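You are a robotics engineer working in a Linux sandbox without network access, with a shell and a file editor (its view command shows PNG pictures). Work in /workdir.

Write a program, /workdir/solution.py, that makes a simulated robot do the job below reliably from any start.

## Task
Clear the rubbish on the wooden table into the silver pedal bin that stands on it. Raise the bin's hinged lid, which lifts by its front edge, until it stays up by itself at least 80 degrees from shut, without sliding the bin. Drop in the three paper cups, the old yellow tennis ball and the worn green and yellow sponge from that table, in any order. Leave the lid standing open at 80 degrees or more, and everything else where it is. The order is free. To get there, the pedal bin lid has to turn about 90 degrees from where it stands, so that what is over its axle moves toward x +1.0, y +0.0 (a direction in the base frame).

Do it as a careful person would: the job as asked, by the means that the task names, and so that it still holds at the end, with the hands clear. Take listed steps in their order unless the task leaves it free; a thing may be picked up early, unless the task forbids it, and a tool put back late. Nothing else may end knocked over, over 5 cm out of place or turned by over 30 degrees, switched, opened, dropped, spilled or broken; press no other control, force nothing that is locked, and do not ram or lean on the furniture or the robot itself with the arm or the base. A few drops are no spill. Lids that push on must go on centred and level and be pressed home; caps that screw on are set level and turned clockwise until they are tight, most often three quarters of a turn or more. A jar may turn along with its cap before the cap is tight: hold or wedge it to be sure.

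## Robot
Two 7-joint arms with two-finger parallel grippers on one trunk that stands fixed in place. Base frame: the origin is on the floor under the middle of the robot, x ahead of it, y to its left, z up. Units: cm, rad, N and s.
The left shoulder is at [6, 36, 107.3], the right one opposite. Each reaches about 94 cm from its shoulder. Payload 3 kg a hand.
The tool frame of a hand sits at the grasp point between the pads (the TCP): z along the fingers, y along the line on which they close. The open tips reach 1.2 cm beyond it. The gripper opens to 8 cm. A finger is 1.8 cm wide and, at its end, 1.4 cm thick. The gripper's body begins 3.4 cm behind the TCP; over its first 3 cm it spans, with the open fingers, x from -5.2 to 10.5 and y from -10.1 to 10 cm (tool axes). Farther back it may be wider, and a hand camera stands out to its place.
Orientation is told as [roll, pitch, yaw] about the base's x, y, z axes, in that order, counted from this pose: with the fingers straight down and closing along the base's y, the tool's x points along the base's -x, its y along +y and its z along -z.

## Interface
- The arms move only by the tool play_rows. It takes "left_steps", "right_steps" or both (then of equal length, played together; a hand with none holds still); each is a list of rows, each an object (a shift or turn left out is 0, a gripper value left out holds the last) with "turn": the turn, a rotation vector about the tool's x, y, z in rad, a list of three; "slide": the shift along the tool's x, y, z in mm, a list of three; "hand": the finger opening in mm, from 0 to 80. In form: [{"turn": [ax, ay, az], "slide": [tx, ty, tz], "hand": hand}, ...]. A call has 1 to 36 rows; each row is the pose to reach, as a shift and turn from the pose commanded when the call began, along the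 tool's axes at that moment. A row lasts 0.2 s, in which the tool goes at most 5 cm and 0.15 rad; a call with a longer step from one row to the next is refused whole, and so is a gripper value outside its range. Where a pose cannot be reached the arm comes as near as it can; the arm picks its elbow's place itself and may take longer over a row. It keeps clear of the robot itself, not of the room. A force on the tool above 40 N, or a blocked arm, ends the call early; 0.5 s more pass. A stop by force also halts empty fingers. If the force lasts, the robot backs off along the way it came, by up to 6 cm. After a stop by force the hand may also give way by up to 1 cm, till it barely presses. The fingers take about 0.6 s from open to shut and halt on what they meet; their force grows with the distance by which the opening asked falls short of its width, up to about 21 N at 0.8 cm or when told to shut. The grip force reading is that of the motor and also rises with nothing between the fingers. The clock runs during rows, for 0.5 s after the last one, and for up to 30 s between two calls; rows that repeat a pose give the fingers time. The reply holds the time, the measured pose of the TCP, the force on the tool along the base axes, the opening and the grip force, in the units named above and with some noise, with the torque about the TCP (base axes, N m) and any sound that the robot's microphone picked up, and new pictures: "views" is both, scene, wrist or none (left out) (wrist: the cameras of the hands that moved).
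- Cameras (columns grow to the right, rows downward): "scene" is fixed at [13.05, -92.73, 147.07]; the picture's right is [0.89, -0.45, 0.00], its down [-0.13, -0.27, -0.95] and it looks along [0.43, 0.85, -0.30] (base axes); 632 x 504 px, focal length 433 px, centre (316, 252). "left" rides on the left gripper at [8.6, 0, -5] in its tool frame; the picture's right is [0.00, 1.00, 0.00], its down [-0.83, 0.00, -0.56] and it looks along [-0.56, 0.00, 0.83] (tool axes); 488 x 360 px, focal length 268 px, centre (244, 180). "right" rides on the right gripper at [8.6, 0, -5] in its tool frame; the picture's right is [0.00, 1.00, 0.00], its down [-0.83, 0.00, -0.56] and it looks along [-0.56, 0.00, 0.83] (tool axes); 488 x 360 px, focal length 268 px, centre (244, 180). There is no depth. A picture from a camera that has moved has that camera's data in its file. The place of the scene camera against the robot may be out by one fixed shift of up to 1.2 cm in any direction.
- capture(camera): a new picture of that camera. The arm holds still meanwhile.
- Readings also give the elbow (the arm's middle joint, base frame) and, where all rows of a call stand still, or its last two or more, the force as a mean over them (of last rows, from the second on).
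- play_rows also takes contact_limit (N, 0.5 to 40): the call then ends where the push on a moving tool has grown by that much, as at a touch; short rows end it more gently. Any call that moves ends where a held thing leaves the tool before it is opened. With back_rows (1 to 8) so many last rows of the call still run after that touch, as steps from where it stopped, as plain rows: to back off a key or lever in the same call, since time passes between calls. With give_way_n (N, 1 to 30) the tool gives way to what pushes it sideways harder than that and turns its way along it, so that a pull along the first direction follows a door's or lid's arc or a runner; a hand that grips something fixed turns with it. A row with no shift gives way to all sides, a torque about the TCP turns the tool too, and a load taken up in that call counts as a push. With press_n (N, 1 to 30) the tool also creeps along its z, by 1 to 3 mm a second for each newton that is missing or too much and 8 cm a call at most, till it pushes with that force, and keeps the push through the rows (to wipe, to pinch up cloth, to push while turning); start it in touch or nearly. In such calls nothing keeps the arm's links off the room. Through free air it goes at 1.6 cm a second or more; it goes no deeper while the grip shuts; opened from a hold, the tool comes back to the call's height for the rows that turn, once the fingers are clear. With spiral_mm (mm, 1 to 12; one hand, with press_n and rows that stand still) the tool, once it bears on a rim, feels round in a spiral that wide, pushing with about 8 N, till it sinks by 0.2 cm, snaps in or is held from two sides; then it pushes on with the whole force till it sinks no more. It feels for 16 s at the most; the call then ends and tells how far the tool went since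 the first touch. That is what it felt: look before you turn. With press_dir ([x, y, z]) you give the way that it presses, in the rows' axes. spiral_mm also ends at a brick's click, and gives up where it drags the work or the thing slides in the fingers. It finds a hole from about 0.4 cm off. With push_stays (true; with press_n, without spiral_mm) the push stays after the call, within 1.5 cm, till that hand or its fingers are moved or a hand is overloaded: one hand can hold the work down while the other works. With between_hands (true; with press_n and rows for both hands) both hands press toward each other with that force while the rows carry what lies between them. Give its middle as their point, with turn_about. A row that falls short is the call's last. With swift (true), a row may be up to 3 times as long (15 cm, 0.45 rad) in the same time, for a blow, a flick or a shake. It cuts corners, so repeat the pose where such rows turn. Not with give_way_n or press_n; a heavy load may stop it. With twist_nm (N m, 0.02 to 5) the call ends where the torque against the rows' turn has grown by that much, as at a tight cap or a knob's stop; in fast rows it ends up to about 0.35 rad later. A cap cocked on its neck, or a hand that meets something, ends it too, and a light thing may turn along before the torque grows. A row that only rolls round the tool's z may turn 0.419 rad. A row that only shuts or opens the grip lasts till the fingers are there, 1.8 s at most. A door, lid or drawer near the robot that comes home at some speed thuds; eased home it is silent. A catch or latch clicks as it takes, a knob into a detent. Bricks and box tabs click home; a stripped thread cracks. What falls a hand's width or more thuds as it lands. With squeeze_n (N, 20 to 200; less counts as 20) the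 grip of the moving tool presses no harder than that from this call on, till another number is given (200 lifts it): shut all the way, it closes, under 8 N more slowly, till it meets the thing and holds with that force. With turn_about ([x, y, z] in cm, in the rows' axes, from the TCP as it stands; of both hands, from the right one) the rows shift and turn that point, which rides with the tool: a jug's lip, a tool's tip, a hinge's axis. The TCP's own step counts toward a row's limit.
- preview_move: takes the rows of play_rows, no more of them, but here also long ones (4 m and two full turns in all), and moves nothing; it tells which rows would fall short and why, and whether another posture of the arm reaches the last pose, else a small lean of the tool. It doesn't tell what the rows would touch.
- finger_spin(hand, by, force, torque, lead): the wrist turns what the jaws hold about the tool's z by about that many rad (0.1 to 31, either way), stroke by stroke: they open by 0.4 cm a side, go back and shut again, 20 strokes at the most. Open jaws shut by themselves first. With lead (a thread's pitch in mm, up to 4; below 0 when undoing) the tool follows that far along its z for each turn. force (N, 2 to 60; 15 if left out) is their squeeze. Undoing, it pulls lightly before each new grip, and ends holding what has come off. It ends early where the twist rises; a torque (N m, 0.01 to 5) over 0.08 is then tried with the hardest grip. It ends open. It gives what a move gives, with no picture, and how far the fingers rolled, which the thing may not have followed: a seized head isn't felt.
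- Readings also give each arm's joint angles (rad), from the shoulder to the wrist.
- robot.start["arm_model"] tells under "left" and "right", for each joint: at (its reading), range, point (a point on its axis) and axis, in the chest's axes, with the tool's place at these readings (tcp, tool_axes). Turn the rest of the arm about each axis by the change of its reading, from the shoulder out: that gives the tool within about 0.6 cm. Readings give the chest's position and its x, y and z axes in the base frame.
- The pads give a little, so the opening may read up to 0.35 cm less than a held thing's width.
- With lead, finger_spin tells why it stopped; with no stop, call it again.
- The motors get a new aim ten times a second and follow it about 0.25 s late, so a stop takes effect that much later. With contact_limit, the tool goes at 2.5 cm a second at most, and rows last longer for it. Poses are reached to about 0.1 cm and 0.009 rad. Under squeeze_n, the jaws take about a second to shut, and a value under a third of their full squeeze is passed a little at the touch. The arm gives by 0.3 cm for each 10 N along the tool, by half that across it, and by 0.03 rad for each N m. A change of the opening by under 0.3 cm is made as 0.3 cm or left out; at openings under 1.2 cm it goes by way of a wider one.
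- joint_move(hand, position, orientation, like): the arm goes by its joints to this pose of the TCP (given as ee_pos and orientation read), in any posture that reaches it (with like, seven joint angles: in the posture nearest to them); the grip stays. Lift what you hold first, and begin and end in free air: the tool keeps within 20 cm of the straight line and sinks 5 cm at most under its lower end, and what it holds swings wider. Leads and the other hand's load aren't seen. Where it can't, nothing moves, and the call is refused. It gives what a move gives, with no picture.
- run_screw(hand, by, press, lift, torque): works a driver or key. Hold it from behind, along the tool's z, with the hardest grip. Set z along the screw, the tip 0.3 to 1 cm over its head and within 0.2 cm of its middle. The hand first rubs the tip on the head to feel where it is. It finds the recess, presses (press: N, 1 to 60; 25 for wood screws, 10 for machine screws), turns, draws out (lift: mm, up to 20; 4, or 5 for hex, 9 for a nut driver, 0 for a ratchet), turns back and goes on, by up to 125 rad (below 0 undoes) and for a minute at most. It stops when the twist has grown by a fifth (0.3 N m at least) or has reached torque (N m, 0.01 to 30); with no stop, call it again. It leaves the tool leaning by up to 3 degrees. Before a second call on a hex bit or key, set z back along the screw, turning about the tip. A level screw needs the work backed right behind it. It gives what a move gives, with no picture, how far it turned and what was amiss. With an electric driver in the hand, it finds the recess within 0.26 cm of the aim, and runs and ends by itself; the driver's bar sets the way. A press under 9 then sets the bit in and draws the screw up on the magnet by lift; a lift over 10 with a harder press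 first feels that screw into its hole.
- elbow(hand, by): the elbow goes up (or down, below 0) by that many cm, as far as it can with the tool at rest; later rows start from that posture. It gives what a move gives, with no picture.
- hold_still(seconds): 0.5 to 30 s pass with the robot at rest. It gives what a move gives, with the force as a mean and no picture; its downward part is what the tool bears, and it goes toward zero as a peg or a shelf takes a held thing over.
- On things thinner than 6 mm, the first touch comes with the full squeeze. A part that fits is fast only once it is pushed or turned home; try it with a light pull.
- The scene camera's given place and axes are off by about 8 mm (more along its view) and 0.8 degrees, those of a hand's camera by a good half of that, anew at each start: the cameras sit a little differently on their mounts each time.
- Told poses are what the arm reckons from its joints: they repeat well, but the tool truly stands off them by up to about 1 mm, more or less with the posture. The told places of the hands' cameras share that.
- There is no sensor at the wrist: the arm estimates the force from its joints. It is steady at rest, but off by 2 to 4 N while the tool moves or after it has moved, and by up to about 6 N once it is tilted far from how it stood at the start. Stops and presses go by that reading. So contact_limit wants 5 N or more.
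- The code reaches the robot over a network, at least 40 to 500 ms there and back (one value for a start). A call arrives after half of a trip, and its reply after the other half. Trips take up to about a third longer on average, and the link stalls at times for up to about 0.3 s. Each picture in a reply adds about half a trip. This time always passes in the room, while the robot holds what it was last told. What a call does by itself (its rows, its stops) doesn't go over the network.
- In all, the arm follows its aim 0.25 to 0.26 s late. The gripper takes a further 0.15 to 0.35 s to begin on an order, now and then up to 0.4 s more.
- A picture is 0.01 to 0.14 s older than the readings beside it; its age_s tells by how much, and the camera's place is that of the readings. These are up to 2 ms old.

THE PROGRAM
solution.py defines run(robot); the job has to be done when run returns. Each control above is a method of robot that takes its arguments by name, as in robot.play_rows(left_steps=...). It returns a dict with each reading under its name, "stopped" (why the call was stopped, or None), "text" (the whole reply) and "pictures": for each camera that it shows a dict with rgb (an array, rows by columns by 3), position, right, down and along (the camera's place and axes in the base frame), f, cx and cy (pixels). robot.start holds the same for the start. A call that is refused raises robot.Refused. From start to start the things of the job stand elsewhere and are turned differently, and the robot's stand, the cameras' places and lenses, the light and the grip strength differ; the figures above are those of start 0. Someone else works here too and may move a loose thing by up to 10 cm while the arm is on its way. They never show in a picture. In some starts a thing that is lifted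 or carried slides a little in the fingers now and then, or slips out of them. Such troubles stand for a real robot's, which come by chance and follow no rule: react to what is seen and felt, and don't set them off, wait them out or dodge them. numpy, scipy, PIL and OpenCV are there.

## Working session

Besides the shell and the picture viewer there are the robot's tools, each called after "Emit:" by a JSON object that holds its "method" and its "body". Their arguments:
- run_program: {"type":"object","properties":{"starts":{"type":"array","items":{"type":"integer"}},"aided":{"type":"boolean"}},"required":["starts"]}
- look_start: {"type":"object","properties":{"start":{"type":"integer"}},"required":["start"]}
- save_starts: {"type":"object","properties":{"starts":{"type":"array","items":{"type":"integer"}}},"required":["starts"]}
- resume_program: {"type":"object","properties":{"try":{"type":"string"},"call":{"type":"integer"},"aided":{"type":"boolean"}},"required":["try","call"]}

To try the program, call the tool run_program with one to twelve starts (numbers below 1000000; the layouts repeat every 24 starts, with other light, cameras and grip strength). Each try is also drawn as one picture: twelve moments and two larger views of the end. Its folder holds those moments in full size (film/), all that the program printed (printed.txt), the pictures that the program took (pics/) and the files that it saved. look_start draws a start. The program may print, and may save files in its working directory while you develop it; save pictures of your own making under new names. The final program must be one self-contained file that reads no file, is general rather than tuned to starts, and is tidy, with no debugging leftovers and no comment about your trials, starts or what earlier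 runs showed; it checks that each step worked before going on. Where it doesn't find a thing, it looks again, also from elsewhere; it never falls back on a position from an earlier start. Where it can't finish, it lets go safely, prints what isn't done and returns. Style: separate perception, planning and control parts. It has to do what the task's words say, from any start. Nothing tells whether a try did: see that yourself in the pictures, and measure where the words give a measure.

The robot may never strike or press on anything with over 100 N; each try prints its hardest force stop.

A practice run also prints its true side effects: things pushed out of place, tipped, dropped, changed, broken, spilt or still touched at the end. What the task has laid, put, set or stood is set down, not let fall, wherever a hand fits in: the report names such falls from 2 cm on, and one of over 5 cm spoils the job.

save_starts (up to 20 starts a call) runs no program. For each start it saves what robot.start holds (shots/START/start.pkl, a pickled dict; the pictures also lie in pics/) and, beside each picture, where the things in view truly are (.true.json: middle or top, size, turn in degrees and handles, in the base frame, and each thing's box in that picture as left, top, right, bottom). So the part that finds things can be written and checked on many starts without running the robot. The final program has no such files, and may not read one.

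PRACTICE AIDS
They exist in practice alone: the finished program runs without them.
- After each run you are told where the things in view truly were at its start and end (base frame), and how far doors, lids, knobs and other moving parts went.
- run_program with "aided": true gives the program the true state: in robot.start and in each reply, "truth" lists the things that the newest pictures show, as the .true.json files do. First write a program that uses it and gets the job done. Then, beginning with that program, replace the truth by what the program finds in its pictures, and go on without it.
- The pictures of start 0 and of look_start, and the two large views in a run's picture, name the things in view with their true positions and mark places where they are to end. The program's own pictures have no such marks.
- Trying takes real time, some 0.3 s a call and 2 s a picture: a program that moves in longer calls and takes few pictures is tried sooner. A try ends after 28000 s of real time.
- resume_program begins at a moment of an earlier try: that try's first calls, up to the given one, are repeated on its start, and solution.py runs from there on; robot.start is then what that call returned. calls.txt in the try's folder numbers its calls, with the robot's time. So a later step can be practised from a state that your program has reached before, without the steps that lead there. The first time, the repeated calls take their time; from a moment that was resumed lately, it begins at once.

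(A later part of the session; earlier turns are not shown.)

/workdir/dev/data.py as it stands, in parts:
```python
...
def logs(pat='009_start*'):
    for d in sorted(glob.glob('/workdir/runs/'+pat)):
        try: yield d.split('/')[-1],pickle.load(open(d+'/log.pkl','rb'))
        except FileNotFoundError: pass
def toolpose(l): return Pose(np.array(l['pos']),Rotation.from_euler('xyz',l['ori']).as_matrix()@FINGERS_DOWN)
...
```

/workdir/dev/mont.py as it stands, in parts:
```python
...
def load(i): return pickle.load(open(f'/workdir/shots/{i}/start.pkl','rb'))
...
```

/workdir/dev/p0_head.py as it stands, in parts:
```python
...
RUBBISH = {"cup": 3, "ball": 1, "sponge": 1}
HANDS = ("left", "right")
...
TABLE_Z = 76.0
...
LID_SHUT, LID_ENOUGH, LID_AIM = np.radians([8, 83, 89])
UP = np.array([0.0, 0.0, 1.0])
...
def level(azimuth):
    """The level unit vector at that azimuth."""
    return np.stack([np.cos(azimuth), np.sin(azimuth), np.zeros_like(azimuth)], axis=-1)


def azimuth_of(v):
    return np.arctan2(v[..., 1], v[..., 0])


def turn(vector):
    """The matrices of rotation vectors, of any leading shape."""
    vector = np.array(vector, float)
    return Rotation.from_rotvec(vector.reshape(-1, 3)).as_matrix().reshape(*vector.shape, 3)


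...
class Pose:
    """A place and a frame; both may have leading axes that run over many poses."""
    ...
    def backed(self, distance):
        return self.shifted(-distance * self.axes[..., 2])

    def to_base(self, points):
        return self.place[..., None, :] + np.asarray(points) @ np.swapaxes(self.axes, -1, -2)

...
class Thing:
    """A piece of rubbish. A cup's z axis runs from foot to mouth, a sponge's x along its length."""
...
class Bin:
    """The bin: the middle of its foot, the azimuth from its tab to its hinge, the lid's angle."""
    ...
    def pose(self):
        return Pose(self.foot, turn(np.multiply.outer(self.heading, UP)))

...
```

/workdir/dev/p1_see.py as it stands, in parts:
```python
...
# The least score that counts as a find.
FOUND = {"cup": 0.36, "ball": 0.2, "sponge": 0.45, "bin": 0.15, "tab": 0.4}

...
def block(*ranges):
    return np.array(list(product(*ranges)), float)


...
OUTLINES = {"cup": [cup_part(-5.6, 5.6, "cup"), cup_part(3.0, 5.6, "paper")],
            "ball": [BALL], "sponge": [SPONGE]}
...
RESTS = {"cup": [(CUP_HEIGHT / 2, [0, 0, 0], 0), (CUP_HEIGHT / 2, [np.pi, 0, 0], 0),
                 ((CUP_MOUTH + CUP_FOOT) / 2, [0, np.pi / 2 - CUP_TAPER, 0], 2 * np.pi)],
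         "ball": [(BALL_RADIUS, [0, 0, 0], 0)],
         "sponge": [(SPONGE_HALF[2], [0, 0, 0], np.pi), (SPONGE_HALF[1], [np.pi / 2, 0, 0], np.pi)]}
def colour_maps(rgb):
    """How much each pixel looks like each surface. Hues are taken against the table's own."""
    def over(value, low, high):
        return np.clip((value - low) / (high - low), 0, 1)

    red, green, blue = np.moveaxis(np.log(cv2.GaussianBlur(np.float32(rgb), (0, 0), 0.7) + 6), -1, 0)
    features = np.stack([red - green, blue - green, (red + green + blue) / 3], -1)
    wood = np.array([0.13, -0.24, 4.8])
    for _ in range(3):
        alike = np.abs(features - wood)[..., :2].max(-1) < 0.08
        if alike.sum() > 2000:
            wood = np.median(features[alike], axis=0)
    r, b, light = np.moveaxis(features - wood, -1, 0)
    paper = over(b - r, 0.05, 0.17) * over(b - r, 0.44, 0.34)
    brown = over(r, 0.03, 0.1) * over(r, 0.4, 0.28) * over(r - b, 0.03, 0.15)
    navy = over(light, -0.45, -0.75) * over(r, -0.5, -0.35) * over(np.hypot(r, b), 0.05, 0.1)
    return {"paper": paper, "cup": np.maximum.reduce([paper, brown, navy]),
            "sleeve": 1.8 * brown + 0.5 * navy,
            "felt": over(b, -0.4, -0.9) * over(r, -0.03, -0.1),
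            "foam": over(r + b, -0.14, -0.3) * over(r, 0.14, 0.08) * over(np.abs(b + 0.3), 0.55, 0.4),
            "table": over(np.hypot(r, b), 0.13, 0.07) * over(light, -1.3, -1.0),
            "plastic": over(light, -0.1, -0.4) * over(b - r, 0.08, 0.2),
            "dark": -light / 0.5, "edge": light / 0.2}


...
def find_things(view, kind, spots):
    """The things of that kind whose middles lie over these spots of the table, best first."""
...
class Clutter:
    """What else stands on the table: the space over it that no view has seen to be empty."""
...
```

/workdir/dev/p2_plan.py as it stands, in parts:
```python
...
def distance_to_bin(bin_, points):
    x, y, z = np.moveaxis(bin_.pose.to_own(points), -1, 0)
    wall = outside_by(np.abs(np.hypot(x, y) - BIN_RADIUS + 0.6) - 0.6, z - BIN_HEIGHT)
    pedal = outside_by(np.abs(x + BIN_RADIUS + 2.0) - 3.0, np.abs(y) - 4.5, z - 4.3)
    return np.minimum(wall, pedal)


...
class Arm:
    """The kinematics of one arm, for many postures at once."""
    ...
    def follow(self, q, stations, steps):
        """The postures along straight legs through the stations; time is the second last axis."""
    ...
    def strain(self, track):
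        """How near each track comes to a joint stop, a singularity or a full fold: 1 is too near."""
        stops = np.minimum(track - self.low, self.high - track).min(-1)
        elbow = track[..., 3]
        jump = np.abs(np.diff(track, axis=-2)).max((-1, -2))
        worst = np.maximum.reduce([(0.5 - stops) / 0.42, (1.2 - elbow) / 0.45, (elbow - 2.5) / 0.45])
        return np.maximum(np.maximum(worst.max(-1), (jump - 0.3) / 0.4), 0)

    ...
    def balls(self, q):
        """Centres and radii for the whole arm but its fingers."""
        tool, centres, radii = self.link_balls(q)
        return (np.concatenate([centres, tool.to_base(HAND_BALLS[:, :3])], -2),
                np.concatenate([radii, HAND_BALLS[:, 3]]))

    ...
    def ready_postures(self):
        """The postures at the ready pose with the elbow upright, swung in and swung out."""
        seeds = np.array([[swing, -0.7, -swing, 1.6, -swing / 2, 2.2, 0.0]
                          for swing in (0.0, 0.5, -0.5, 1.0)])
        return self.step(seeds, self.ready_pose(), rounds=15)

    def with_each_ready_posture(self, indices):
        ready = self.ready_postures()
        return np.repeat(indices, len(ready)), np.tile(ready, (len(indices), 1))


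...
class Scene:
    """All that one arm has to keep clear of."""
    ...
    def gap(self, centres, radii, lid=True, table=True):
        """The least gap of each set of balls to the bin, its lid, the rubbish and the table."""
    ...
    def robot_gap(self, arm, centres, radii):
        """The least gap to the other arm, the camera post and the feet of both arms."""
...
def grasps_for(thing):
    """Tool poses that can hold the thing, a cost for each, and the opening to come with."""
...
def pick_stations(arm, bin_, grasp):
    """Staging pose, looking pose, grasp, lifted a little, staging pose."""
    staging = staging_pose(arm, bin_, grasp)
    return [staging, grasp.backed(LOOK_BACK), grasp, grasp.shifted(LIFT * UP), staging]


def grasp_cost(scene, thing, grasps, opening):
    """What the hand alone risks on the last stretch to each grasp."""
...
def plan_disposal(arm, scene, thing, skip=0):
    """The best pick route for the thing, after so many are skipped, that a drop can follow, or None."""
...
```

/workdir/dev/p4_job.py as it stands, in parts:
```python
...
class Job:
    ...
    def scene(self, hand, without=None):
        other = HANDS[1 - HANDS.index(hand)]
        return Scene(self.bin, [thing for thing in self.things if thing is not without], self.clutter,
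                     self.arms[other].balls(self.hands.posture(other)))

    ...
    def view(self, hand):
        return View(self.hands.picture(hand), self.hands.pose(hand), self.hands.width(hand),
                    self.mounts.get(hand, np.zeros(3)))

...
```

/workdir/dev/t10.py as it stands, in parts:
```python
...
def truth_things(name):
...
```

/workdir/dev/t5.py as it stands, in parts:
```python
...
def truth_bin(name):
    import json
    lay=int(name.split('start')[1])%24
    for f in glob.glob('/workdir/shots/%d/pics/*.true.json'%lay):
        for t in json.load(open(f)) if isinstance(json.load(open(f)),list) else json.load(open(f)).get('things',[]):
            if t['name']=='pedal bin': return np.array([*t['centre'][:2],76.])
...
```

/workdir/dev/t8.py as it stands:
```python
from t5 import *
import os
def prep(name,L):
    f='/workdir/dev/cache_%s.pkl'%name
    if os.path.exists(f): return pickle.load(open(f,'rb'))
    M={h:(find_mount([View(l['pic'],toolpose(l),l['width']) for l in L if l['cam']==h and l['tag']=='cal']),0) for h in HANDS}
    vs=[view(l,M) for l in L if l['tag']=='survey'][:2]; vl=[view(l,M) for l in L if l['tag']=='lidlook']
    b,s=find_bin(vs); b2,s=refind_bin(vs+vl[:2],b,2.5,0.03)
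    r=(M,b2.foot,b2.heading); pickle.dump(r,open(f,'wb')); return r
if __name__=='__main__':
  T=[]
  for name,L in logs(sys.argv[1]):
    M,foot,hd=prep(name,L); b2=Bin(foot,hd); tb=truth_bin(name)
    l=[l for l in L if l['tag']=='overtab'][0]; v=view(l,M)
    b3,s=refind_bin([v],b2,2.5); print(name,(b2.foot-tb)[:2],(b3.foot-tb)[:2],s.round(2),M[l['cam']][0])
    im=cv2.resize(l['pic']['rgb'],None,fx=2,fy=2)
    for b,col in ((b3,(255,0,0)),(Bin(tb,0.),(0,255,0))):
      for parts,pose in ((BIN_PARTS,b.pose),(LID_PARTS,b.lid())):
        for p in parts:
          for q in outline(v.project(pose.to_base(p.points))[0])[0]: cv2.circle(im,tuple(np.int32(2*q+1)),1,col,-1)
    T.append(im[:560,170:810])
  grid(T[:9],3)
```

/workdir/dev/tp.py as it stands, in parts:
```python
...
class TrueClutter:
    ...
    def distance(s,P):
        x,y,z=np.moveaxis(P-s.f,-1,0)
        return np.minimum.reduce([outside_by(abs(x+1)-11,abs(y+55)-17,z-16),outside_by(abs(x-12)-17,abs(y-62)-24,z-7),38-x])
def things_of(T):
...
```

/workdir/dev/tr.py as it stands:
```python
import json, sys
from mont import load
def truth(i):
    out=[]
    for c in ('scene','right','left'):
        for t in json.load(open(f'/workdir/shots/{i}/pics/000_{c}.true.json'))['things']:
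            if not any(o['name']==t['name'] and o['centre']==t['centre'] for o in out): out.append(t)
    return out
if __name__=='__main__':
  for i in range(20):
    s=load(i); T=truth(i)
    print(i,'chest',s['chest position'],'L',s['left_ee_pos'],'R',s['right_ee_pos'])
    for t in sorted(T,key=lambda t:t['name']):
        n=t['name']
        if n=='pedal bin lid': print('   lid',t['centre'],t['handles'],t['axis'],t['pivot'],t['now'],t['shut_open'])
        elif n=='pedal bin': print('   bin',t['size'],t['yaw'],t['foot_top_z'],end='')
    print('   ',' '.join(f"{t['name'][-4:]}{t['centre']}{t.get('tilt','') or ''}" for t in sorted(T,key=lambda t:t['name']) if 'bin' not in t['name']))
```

View /workdir/dev/s.png

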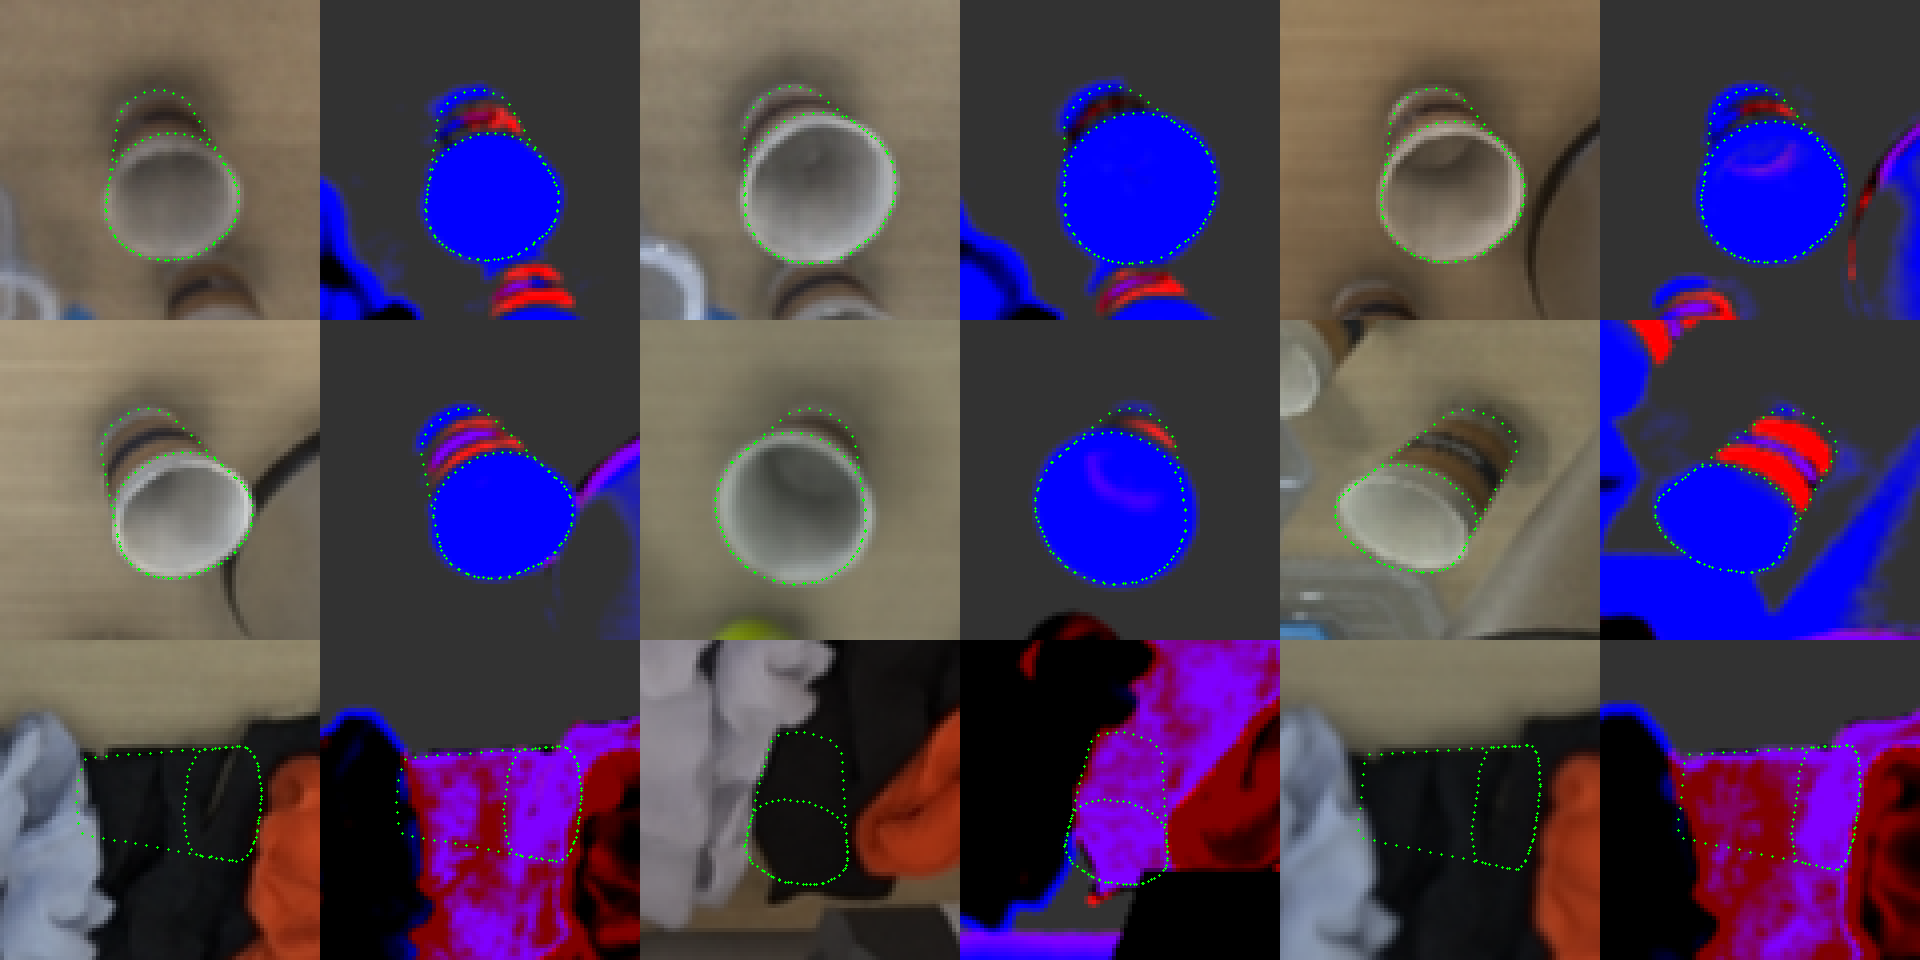

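```bash
cd /workdir/dev; sed -i 's/    paper = over(b - r, 0.05, 0.17) \* over(b - r, 0.44, 0.34)/    paper = over(b - r, 0.05, 0.17) * over(b - r, 0.44, 0.34) * over(light, -1.2, -0.8)/' p1_see.py; grep -n "paper = " p1_see.py; (python3 t10.py '01[01]_*' survey > o1.txt &  python3 t10.py '015_*' survey > o2.txt; wait); cat o1.txt o2.txt | sed 's/ball.*//'
cat > t11.py <<'E'
from t10 import *
for k in RUBBISH: FOUND[k]=0.1
R={k:[] for k in RUBBISH}
for name,L in logs(sys.argv[1]):
    M,foot,hd=prep(name,L); tt=truth_things(name)
    for l in [l for l in L if l['tag']=='look']:
        v=view(l,M); tp=toolpose(l)
        aims=np.array([tp.backed(-d).place[:2] for d in (6.5,13)])
        k,p=min(tt,key=lambda t:np.linalg.norm(aims-t[1],axis=1).min())
        if np.linalg.norm(aims-p,axis=1).min()>6: continue
        sp=block(np.arange(-6,7),np.arange(-6,7),[0])+[*p,0]
        F=find_things(v,k,sp); F.sort(key=lambda f:np.linalg.norm(f.pose.place[:2]-p))
        R[k].append((round(float(F[0].score),2) if F else 0,name,l['n'],round(float(np.linalg.norm(F[0].pose.place[:2]-p)),2) if F else 0,round(F[0].pose.axes[2,2]) if F else 0))
for k in R: print(k,len(R[k]),sorted(R[k])[:8],'worst',sorted(R[k],key=lambda r:-r[3])[:5])
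E
(python3 t11.py '01[01]_*' > o1.txt &  python3 t11.py '015_*' > o2.txt; wait); cat o1.txt o2.txt
```

```text
67:    paper = over(b - r, 0.05, 0.17) * over(b - r, 0.44, 0.34) * over(light, -1.2, -0.8)
010_start0 cup T[(0.68, 18, [79, -35], 1)] F[(0.24, 143, [94, -49], 1)] 
011_start1 cup T[(0.37, 53, [72, -19], 1)] F[(0.2, 198, [96, -45], 0)] 
011_start12 cup T[(0.59, 18, [74, -22], 1)] F[(0.24, 135, [96, -65], 0)] 
011_start13 cup T[(0.53, 51, [77, -21], 1)] F[(0.19, 196, [94, -36], 1)] 
011_start14 cup T[(0.55, 18, [55, 11], 1)] F[(0.21, 140, [87, -50], 1)] 
011_start15 cup T[(0.69, 56, [81, -26], 1)] F[(0.21, 133, [50, -1], -1)] 
011_start18 cup T[(0.7, 54, [51, -10], 1)] F[(0.23, 54, [44, 17], 1)] 
015_start1 cup T[(0.36, 54, [72, -19], 1)] F[(0.19, 155, [96, -45], 0)] 
015_start11 cup T[(0.48, 57, [52, -25], 1)] F[(0.23, 145, [88, -70], 0)] 
015_start16 cup T[(0.59, 18, [62, -36], 1)] F[(0.24, 157, [88, -71], 0)] 
015_start17 cup T[(0.47, 18, [47, -22], 1)] F[(0.23, 54, [46, 9], -1)] 
015_start18 cup T[(0.69, 56, [69, -6], 1)] F[(0.22, 159, [44, 17], 1)] 
015_start19 cup T[(0.54, 54, [46, 27], 1)] F[(0.23, 54, [46, -6], -1)] 
015_start37 cup T[(0.44, 55, [61, -26], 1)] F[(0.23, 54, [62, 3], -1)] 
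015_start6 cup T[(0.5, 18, [61, -11], 1)] F[(0.25, 157, [100, -31], 0)] 
cup 48 [(0.11, '011_start18', 118, 5.95, 0), (0.25, '011_start18', 108, 6.95, 1), (0.43, '011_start1', 90, 0.03, 1), (0.47, '011_start15', 62, 0.08, 1), (0.49, '011_start1', 69, 0.12, 1), (0.52, '011_start13', 115, 0.31, 1), (0.54, '011_start15', 60, 0.22, 1), (0.56, '011_start1', 128, 0.26, 1)] worst [(0.25, '011_start18', 108, 6.95, 1), (0.11, '011_start18', 118, 5.95, 0), (0.91, '010_start0', 59, 5.46, 1), (0.61, '011_start1', 105, 0.57, 0), (0.59, '011_start14', 82, 0.35, 1)]
ball 14 [(0.79, '011_start15', 41, 0.06, 1), (0.8, '011_start13', 74, 0.07, 1), (0.81, '011_start15', 39, 0.15, 1), (0.82, '010_start0', 105, 0.12, 1), (0.83, '011_start1', 147, 0.27, 1), (0.83, '011_start1', 149, 0.0, 1), (0.84, '010_start0', 107, 0.13, 1), (0.84, '011_start13', 76, 0.02, 1)] worst [(0.83, '011_start1', 147, 0.27, 1), (0.88, '011_start14', 100, 0.16, 1), (0.81, '011_start15', 39, 0.15, 1), (0.84, '011_start18', 137, 0.15, 1), (0.84, '010_start0', 107, 0.13, 1)]
sponge 14 [(0.8, '011_start13', 57, 0.08, 1), (0.91, '011_start13', 55, 0.06, 1), (0.94, '011_start14', 41, 0.14, 1), (0.95, '011_start1', 40, 0.06, 1), (0.96, '011_start18', 40, 0.34, 1), (0.97, '010_start0', 38, 0.16, 1), (0.97, '011_start1', 38, 0.08, 1), (0.97, '011_start12', 38, 0.1, 1)] worst [(0.98, '011_start18', 38, 0.48, 1), (0.97, '011_start15', 82, 0.34, 1), (0.96, '011_start18', 40, 0.34, 1), (0.98, '011_start15', 80, 0.32, 1), (0.98, '010_start0', 40, 0.18, 1)]
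cup 54 [(0.46, '015_start6', 86, 6.64, 1), (0.49, '015_start1', 62, 0.13, 1), (0.49, '015_start16', 120, 0.05, 1), (0.51, '015_start11', 84, 0.08, 1), (0.52, '015_start16', 143, 0.02, 1), (0.55, '015_start37', 59, 0.17, 1), (0.55, '015_start37', 61, 0.05, 1), (0.56, '015_start1', 118, 0.09, 1)] worst [(0.83, '015_start1', 94, 7.43, 1), (0.88, '015_start1', 96, 7.39, 1), (0.46, '015_start6', 86, 6.64, 1), (0.57, '015_start16', 84, 0.76, 1), (0.58, '015_start16', 82, 0.67, 1)]
ball 16 [(0.77, '015_start19', 84, 0.08, 1), (0.8, '015_start37', 79, 0.18, 1), (0.81, '015_start19', 82, 0.15, 1), (0.82, '015_start16', 98, 0.15, 1), (0.82, '015_start37', 81, 0.02, 1), (0.83, '015_start1', 138, 0.22, 1), (0.83, '015_start11', 64, 0.04, 1), (0.83, '015_start17', 128, 0.0, 1)] worst [(0.9, '015_start6', 118, 0.29, 1), (0.86, '015_start6', 120, 0.28, 1), (0.84, '015_start11', 62, 0.27, 1), (0.83, '015_start1', 138, 0.22, 1), (0.8, '015_start37', 79, 0.18, 1)]
sponge 16 [(0.82, '015_start37', 41, 0.05, 1), (0.9, '015_start37', 39, 0.06, 1), (0.93, '015_start19', 41, 0.08, 1), (0.94, '015_start19', 39, 0.11, 1), (0.95, '015_start17', 41, 0.05, 1), (0.96, '015_start1', 39, 0.03, 1), (0.96, '015_start1', 41, 0.12, 1), (0.96, '015_start17', 39, 0.1, 1)] worst [(0.99, '015_start18', 143, 0.38, 1), (0.96, '015_start18', 145, 0.36, 1), (0.98, '015_start16', 39, 0.15, 1), (0.96, '015_start1', 41, 0.12, 1), (0.97, '015_start11', 40, 0.12, 1)]
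```

```bash
cd /workdir/dev; sed -i 's/FOUND = {"cup": 0.36/FOUND = {"cup": 0.33/' p1_see.py; cat tp.py; ls ../shots/0 ../shots/0/pics; ls -d ../runs/*
```

```text
import sys,time
exec(open('p0_head.py').read()); exec(open('p2_plan.py').read())
from tr import truth, load
class TrueClutter:
    def __init__(s,foot): s.f=foot
    def distance(s,P):
        x,y,z=np.moveaxis(P-s.f,-1,0)
        return np.minimum.reduce([outside_by(abs(x+1)-11,abs(y+55)-17,z-16),outside_by(abs(x-12)-17,abs(y-62)-24,z-7),38-x])
def things_of(T):
    out=[]
    for t in T:
        n=t['name']
        if n=='paper cup':
            ax=np.eye(3)
            out.append(Thing('cup',Pose(np.array(t['centre']),ax)))
        elif n=='tennis ball': out.append(Thing('ball',Pose(np.array(t['centre']),np.eye(3))))
        elif n=='sponge':
            C=np.array(t['corners'])[:,:2]; e=[C[1]-C[0],C[2]-C[1]]; e=max(e,key=np.linalg.norm)
            out.append(Thing('sponge',Pose(np.array(t['centre']),turn(azimuth_of(e)*UP))))
    return out
def bin_of(T):
    b=[t for t in T if t['name']=='pedal bin'][0]
    return Bin(np.array([*b['centre'][:2],TABLE_Z]),0.0)
def describe(r):
    g=r.stations[2]; z=g.axes[:,2]
    return f"{r.hand[0]} c{r.cost:.1f} tilt{np.degrees(np.arccos(-z[2])):.0f} sw{r.posture[0]:.1f}"
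if __name__=='__main__':
  np.set_printoptions(precision=2,suppress=True,linewidth=170)
  for i in map(int,sys.argv[1:]):
    s=load(i); T=truth(i); things=things_of(T); b=bin_of(T)
    arms={h:Arm(h,s) for h in HANDS}
    if i==0: print(arms['left'].ready_postures(),arms['right'].ready_postures(),arms['left'].forward(arms['left'].ready_postures())[1][:,3])
    oth={h:arms[o].balls(arms[o].ready_postures()[0]) for h,o in (HANDS,HANDS[::-1])}
    t0=time.time()
    L=[plan_lid(arms[h],Scene(b,things,TrueClutter(b.foot),oth[h])) for h in HANDS]
    print(i,b.foot[:2],'lid',[r and round(r.cost,1) for r in L],'%.1fs'%(time.time()-t0))
    b.lid_angle=LID_AIM
    for t in sorted(things,key=lambda t:t.pose.place[0]):
        t0=time.time(); things=[x for x in things if x is not t]
        R=[plan_disposal(arms[h],Scene(b,things,TrueClutter(b.foot),oth[h]),t) for h in HANDS]
        print('    ',t.kind,t.pose.place[:2],[r and describe(r) for r in R],'%.1fs'%(time.time()-t0))
../shots/0:
pics
start.pkl

../shots/0/pics:
000_left.json
000_left.png
000_left.true.json
000_right.json
000_right.png
000_right.true.json
000_scene.json
000_scene.png
000_scene.true.json
../runs/002_start6
../runs/003_start6
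../runs/004_start0
../runs/005_start6
../runs/006_start1
../runs/007_start0
../runs/007_start1
../runs/008_start1
../runs/009_start10
../runs/009_start2
../runs/009_start3
../runs/009_start4
../runs/009_start5
../runs/009_start7
../runs/009_start8
../runs/009_start9
../runs/010_start0
../runs/011_start1
../runs/011_start12
../runs/011_start13
../runs/011_start14
../runs/011_start15
../runs/011_start18
../runs/012_start1
../runs/013_start1
../runs/014_start1
../runs/015_start1
../runs/015_start11
../runs/015_start16
../runs/015_start17
../runs/015_start18
../runs/015_start19
../runs/015_start37
../runs/015_start6
```

```bash
cd /workdir/dev; cat > mc.py <<'E'
import tp
from t8 import *
exec(open('p2_plan.py').read())
from tr import truth, load
mode,seed,N=sys.argv[1],int(sys.argv[2]),int(sys.argv[3])
rng=np.random.default_rng(seed)
W=[]
for name,L in logs('01[015]_*'):
    lay=int(name.split('start')[1])%24
    if lay in [w[0] for w in W]: continue
    M,foot,hd=prep(name,L); b=Bin(truth_bin(name),0.,LID_AIM)
    cl=Clutter([view(l,M) for l in L if l['tag']=='survey'][-2:],b,[])
    s=load(lay); arms={h:Arm(h,s) for h in HANDS}
    oth={h:arms[o].balls(arms[o].ready_postures()[0]) for h,o in (HANDS,HANDS[::-1])}
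    W.append((lay,b,cl,arms,oth,tp.things_of(truth(lay))))
res=[]
while len(res)<N:
    lay,b,cl,arms,oth,things=W[rng.integers(len(W))]
    kind={'lying':'cup','inverted':'cup','side':'sponge','dropsponge':'sponge','dropball':'ball'}.get(mode,mode)
    c=[t for t in things if t.kind==kind]; t=c[rng.integers(len(c))]
    p=t.pose.place.copy(); ax=t.pose.axes
    if mode in RUBBISH: p=p+rng.uniform(5,10)*level(rng.uniform(0,7))
    else:
        p=p+rng.uniform(0,15)*level(rng.uniform(0,7))
        h,tilt,_=RESTS[kind][{'lying':2,'inverted':1,'side':1}.get(mode,0)]; p[2]=TABLE_Z+h; ax=turn(rng.uniform(0,7)*UP)@turn(tilt)
    t=Thing(kind,Pose(p,ax)); P=t.pose.to_base(OUTLINES[kind][0].points); P=np.vstack([P,(P+p)/2])
    g=distance_to_bin(b,P).min()
    if g<(1.0 if mode in RUBBISH else 0) or np.hypot(*(p-b.foot)[:2])<13 or tp.TrueClutter(b.foot).distance(P).min()<0.5 or p[0]<b.foot[0]-42: continue
    R=[plan_disposal(arms[h],Scene(b,[],cl,oth[h]),t) for h in HANDS]
    c=min([r.cost for r in R if r],default=np.inf); res.append(c)
    if c>15: print(lay,kind,p[:2].round(),'rel',(p-b.foot)[:2].round(),'gap %.1f'%g,'yaw %.0f'%np.degrees(azimuth_of(ax[:,0] if kind=='sponge' else ax[:,2])),'cost %.1f'%c,flush=True)
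res=np.array(res); print(mode,'n',len(res),'none',np.isinf(res).sum(),'>15',(res>15).sum(),'>8',(res>8).sum(),'median %.1f'%np.median(res))
E
export OMP_NUM_THREADS=1 OPENBLAS_NUM_THREADS=1; (python3 mc.py cup 0 120 > o1.txt 2>&1 &  python3 mc.py sponge 0 100 > o2.txt 2>&1; wait); cat o1.txt o2.txt
```

```text
1 cup [93.  3.] rel [28. -7.] gap 11.8 yaw 0 cost inf
1 cup [91.  0.] rel [ 26. -10.] gap 11.0 yaw 0 cost inf
1 cup [87.  7.] rel [22. -3.] gap 5.5 yaw 0 cost inf
1 cup [90.  6.] rel [25. -4.] gap 8.2 yaw 0 cost inf
14 cup [ 96. -23.] rel [ 31. -13.] gap 17.1 yaw 0 cost inf
14 cup [ 92. -19.] rel [27. -9.] gap 11.4 yaw 0 cost inf
cup n 120 none 6 >15 6 >8 10 median 1.0
12 sponge [24. 28.] rel [-41.  28.] gap 29.1 yaw 70 cost 36.9
sponge n 100 none 0 >15 1 >8 2 median 1.1
```

```bash
cd /workdir/dev; export OMP_NUM_THREADS=1 OPENBLAS_NUM_THREADS=1; (python3 mc.py ball 0 100 > o1.txt 2>&1 &  python3 mc.py lying 0 100 > o2.txt 2>&1; wait); cat o1.txt o2.txt
```

```text
13 ball [61. 50.] rel [-14.  45.] gap 31.7 yaw 0 cost 15.1
ball n 100 none 0 >15 1 >8 5 median 1.3
14 cup [ 56. -34.] rel [ -9. -24.] gap 6.7 yaw -100 cost inf
14 cup [ 90. -38.] rel [ 25. -28.] gap 17.9 yaw 156 cost inf
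19 cup [ 60. -35.] rel [ -0. -30.] gap 10.6 yaw 124 cost 38.1
17 cup [ 59. -18.] rel [ -1. -28.] gap 8.6 yaw 60 cost 21.9
18 cup [50. 44.] rel [-10.  29.] gap 11.2 yaw -127 cost 24.2
19 cup [ 71. -20.] rel [ 11. -15.] gap 1.8 yaw 18 cost inf
19 cup [ 77. -27.] rel [ 17. -22.] gap 9.8 yaw -45 cost inf
19 cup [ 80. -23.] rel [ 20. -18.] gap 9.2 yaw 24 cost inf
14 cup [ 71. -33.] rel [  6. -23.] gap 4.9 yaw -30 cost inf
6 cup [ 84. -10.] rel [ 14. -20.] gap 7.3 yaw -154 cost inf
15 cup [ 90. -22.] rel [ 25. -22.] gap 14.3 yaw 148 cost inf
1 cup [67. -9.] rel [  2. -19.] gap 1.1 yaw -78 cost inf
13 cup [ 90. -18.] rel [ 15. -23.] gap 9.5 yaw -60 cost inf
11 cup [ 69. -26.] rel [  9. -21.] gap 3.6 yaw -91 cost inf
17 cup [53. 41.] rel [-7. 31.] gap 12.7 yaw -131 cost 31.3
15 cup [ 68. -23.] rel [  3. -23.] gap 5.1 yaw -123 cost inf
6 cup [91. -9.] rel [ 21. -19.] gap 9.7 yaw -53 cost inf
12 cup [ 63. -26.] rel [ -2. -26.] gap 6.7 yaw 66 cost 15.2
13 cup [ 77. -26.] rel [  2. -31.] gap 14.7 yaw -175 cost inf
16 cup [ 69. -35.] rel [  9. -30.] gap 13.0 yaw 170 cost 31.0
6 cup [ 87. -13.] rel [ 17. -23.] gap 9.3 yaw 90 cost inf
12 cup [ 69. -29.] rel [  4. -29.] gap 11.1 yaw 34 cost 24.2
15 cup [66. 30.] rel [ 1. 30.] gap 10.1 yaw -125 cost 24.2
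11 cup [ 75. -26.] rel [ 15. -21.] gap 7.4 yaw -75 cost inf
16 cup [ 77. -38.] rel [ 17. -33.] gap 18.5 yaw 51 cost 48.5
13 cup [ 77. -17.] rel [  2. -22.] gap 5.7 yaw -14 cost inf
12 cup [ 74. -18.] rel [  9. -18.] gap 1.4 yaw -89 cost inf
12 cup [ 73. -14.] rel [  8. -14.] gap 0.2 yaw -136 cost inf
16 cup [46. 35.] rel [-14.  40.] gap 23.0 yaw -130 cost 34.3
11 cup [67. 18.] rel [ 7. 23.] gap 5.4 yaw 61 cost inf
13 cup [ 57. -29.] rel [-18. -34.] gap 21.4 yaw 171 cost 26.1
15 cup [ 66. -26.] rel [  1. -26.] gap 7.4 yaw -73 cost inf
1 cup [75. 35.] rel [10. 25.] gap 8.2 yaw 68 cost inf
16 cup [ 84. -41.] rel [ 24. -36.] gap 25.9 yaw -151 cost inf
18 cup [48. 46.] rel [-12.  31.] gap 14.7 yaw -81 cost 20.3
17 cup [ 62. -17.] rel [  2. -27.] gap 8.8 yaw -91 cost inf
13 cup [75. 25.] rel [ 0. 20.] gap 3.1 yaw -169 cost inf
12 cup [ 69. -27.] rel [  4. -27.] gap 9.3 yaw -134 cost inf
0 cup [ 82. -30.] rel [  7. -20.] gap 4.3 yaw -8 cost inf
6 cup [84. -9.] rel [ 14. -19.] gap 5.5 yaw -105 cost inf
11 cup [45.  8.] rel [-15.  13.] gap 1.4 yaw 155 cost inf
13 cup [81. 35.] rel [ 6. 30.] gap 11.8 yaw 122 cost inf
19 cup [ 82. -14.] rel [22. -9.] gap 4.8 yaw 15 cost inf
19 cup [ 74. -22.] rel [ 14. -17.] gap 4.4 yaw 6 cost inf
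11 cup [ 72. -24.] rel [ 12. -19.] gap 4.1 yaw -49 cost inf
0 cup [62. 31.] rel [-13.  41.] gap 23.8 yaw -47 cost 17.4
0 cup [ 75. -38.] rel [  0. -28.] gap 8.9 yaw -122 cost inf
14 cup [ 88. -26.] rel [ 23. -16.] gap 9.2 yaw -67 cost inf
lying n 100 none 35 >15 48 >8 53 median 12.1
```

```bash
cd /workdir/dev; cat > world.py <<'E'
import tp
from t8 import *
exec(open('/workdir/dev/p2_plan.py').read())
from tr import truth, load
W={}
for name,L in logs('01[015]_*'):
    lay=int(name.split('start')[1])%24
    if lay in W: continue
    M,foot,hd=prep(name,L); b=Bin(truth_bin(name),0.,LID_AIM)
    cl=Clutter([view(l,M) for l in L if l['tag']=='survey'][-2:],b,[])
    s=load(lay); arms={h:Arm(h,s) for h in HANDS}
    oth={h:arms[o].balls(arms[o].ready_postures()[0]) for h,o in (HANDS,HANDS[::-1])}
    W[lay]=(lay,b,cl,arms,oth,tp.things_of(truth(lay)))
def mk(kind,x,y,rest=0,yaw=0):
    h,tilt,_=RESTS[kind][rest]; return Thing(kind,Pose(np.array([x,y,TABLE_Z+h]),turn(np.radians(yaw)*UP)@turn(tilt)))
E
cat > dg.py <<'E'
from world import *
def diag(lay,t):
    _,b,cl,arms,oth,_=W[lay]
    for h in HANDS:
        arm=arms[h]; scene=Scene(b,[],cl,oth[h])
        grasps,style,op=grasps_for(t); hc=style+grasp_cost(scene,t,grasps,op)
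        wrist = grasps.backed(20.7).place - arm.shoulder
        stretch = np.hypot(np.hypot(wrist[:, 0], wrist[:, 1]) - 8.8, wrist[:, 2])
        ok=np.isfinite(hc); print(lay,t.pose.place[:2],h,'grasps',len(hc),'hand ok',ok.sum(),'min cost %.1f'%hc.min(),'min stretch %.1f'%stretch[ok].min() if ok.any() else '',end=' ')
        ch=np.where(ok&(stretch<76))[0][:400]
        if not len(ch): print(); continue
        index,post=arm.with_each_ready_posture(ch); st=pick_stations(arm,b,grasps[index]); tr=arm.follow(post,st,[8,7,2,2,7])
        c,r=arm.balls(tr); strain=arm.strain(tr); g=scene.gap(c,r).min(-1); rg=scene.robot_gap(arm,c,r).min(-1)
        at=tr[:,16:17]; s1=arm.strain(np.concatenate([at,at],1)); g1=scene.gap(*arm.balls(at)).min(-1)
        print('n',len(g),'strain ok',(strain<1).sum(),'gap ok',(g>.5).sum(),'robot ok',(rg>.5).sum(),'all',((strain<1)&(g>.5)&(rg>.5)).sum(),'| at grasp',(s1<1).sum(),((s1<1)&(g1>.5)).sum(),'max elbow %.2f'%at[:,0,3].max())
if __name__=='__main__':
  for a in [(1,93,3),(1,91,0),(1,87,7),(1,90,6),(14,96,-23),(14,92,-19)]: diag(a[0],mk('cup',*a[1:]))
  for a in [(14,56,-34,2,-100),(14,90,-38,2,156),(19,77,-27,2,-45),(6,84,-10,2,-154),(13,77,-26,2,-175),(16,84,-41,2,-151),(13,81,35,2,122),(1,75,35,2,68)]: diag(a[0],mk('cup',*a[1:]))
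E
python3 dg.py; python3 -c "
from world import *
a=W[0][3]['right']; print(a.low,a.high,a.points,a.zero)"
```

```text
1 [93.  3.] left grasps 3168 hand ok 1198 min cost 3.2 min stretch 74.1 n 16 strain ok 0 gap ok 0 robot ok 16 all 0 | at grasp 1 0 max elbow 1.97
1 [93.  3.] right grasps 3168 hand ok 1198 min cost 3.2 min stretch 71.6 n 68 strain ok 0 gap ok 0 robot ok 66 all 0 | at grasp 9 3 max elbow 1.33
1 [91.  0.] left grasps 3168 hand ok 1118 min cost 3.2 min stretch 76.3 
1 [91.  0.] right grasps 3168 hand ok 1118 min cost 3.2 min stretch 68.7 n 268 strain ok 3 gap ok 7 robot ok 265 all 0 | at grasp 56 24 max elbow 1.61
1 [87.  7.] left grasps 3168 hand ok 672 min cost 2.1 min stretch 74.3 n 64 strain ok 0 gap ok 0 robot ok 63 all 0 | at grasp 7 1 max elbow 1.63
1 [87.  7.] right grasps 3168 hand ok 672 min cost 2.1 min stretch 73.8 n 20 strain ok 0 gap ok 0 robot ok 20 all 0 | at grasp 5 1 max elbow 0.93
1 [90.  6.] left grasps 3168 hand ok 928 min cost 1.8 min stretch 72.4 n 36 strain ok 1 gap ok 0 robot ok 36 all 0 | at grasp 15 4 max elbow 1.05
1 [90.  6.] right grasps 3168 hand ok 928 min cost 1.8 min stretch 71.4 n 36 strain ok 0 gap ok 0 robot ok 36 all 0 | at grasp 4 1 max elbow 0.97
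14 [ 96. -23.] left grasps 3168 hand ok 1365 min cost 1.9 min stretch 84.8 
14 [ 96. -23.] right grasps 3168 hand ok 1365 min cost 1.9 min stretch 66.9 n 640 strain ok 10 gap ok 9 robot ok 640 all 0 | at grasp 140 52 max elbow 2.01
14 [ 92. -19.] left grasps 3168 hand ok 1159 min cost 0.5 min stretch 80.7 
14 [ 92. -19.] right grasps 3168 hand ok 1159 min cost 0.5 min stretch 65.2 n 792 strain ok 51 gap ok 1 robot ok 792 all 0 | at grasp 214 35 max elbow 1.66
14 [ 56. -34.] left grasps 198 hand ok 0 min cost inf  
14 [ 56. -34.] right grasps 198 hand ok 0 min cost inf  
14 [ 90. -38.] left grasps 198 hand ok 30 min cost 12.1 min stretch 108.9 
14 [ 90. -38.] right grasps 198 hand ok 30 min cost 12.1 min stretch 80.7 
19 [ 77. -27.] left grasps 198 hand ok 0 min cost inf  
19 [ 77. -27.] right grasps 198 hand ok 0 min cost inf  
6 [ 84. -10.] left grasps 198 hand ok 30 min cost 2.1 min stretch 83.6 
6 [ 84. -10.] right grasps 198 hand ok 30 min cost 2.1 min stretch 80.1 
13 [ 77. -26.] left grasps 198 hand ok 30 min cost 9.5 min stretch 88.5 
13 [ 77. -26.] right grasps 198 hand ok 30 min cost 9.5 min stretch 69.8 n 72 strain ok 0 gap ok 37 robot ok 72 all 0 | at grasp 9 9 max elbow 1.54
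16 [ 84. -41.] left grasps 198 hand ok 30 min cost 11.7 min stretch 100.4 
16 [ 84. -41.] right grasps 198 hand ok 30 min cost 11.7 min stretch 74.0 n 12 strain ok 0 gap ok 3 robot ok 12 all 0 | at grasp 0 0 max elbow 1.43
13 [81. 35.] left grasps 198 hand ok 24 min cost 0.0 min stretch 68.1 n 80 strain ok 0 gap ok 0 robot ok 80 all 0 | at grasp 10 0 max elbow 1.13
13 [81. 35.] right grasps 198 hand ok 24 min cost 0.0 min stretch 90.5 
1 [75. 35.] left grasps 198 hand ok 0 min cost inf  
1 [75. 35.] right grasps 198 hand ok 0 min cost inf  
[-2.86 -1.73 -2.86  0.1  -2.86 -0.58 -3.65] [2.86 1.73 2.86 3.04 2.86 3.12 2.08] [[  6.01 -36.   107.28]
 [  6.01 -36.   107.28]
 [ -5.33 -41.69 136.22]
 [  0.91 -37.4  139.51]
 [ 21.88 -21.85 168.85]
 [ 21.88 -21.85 168.85]
 [ 29.06 -16.79 158.14]] [ 0.47 -0.41  0.13  1.35  0.06  2.2   0.62]
```

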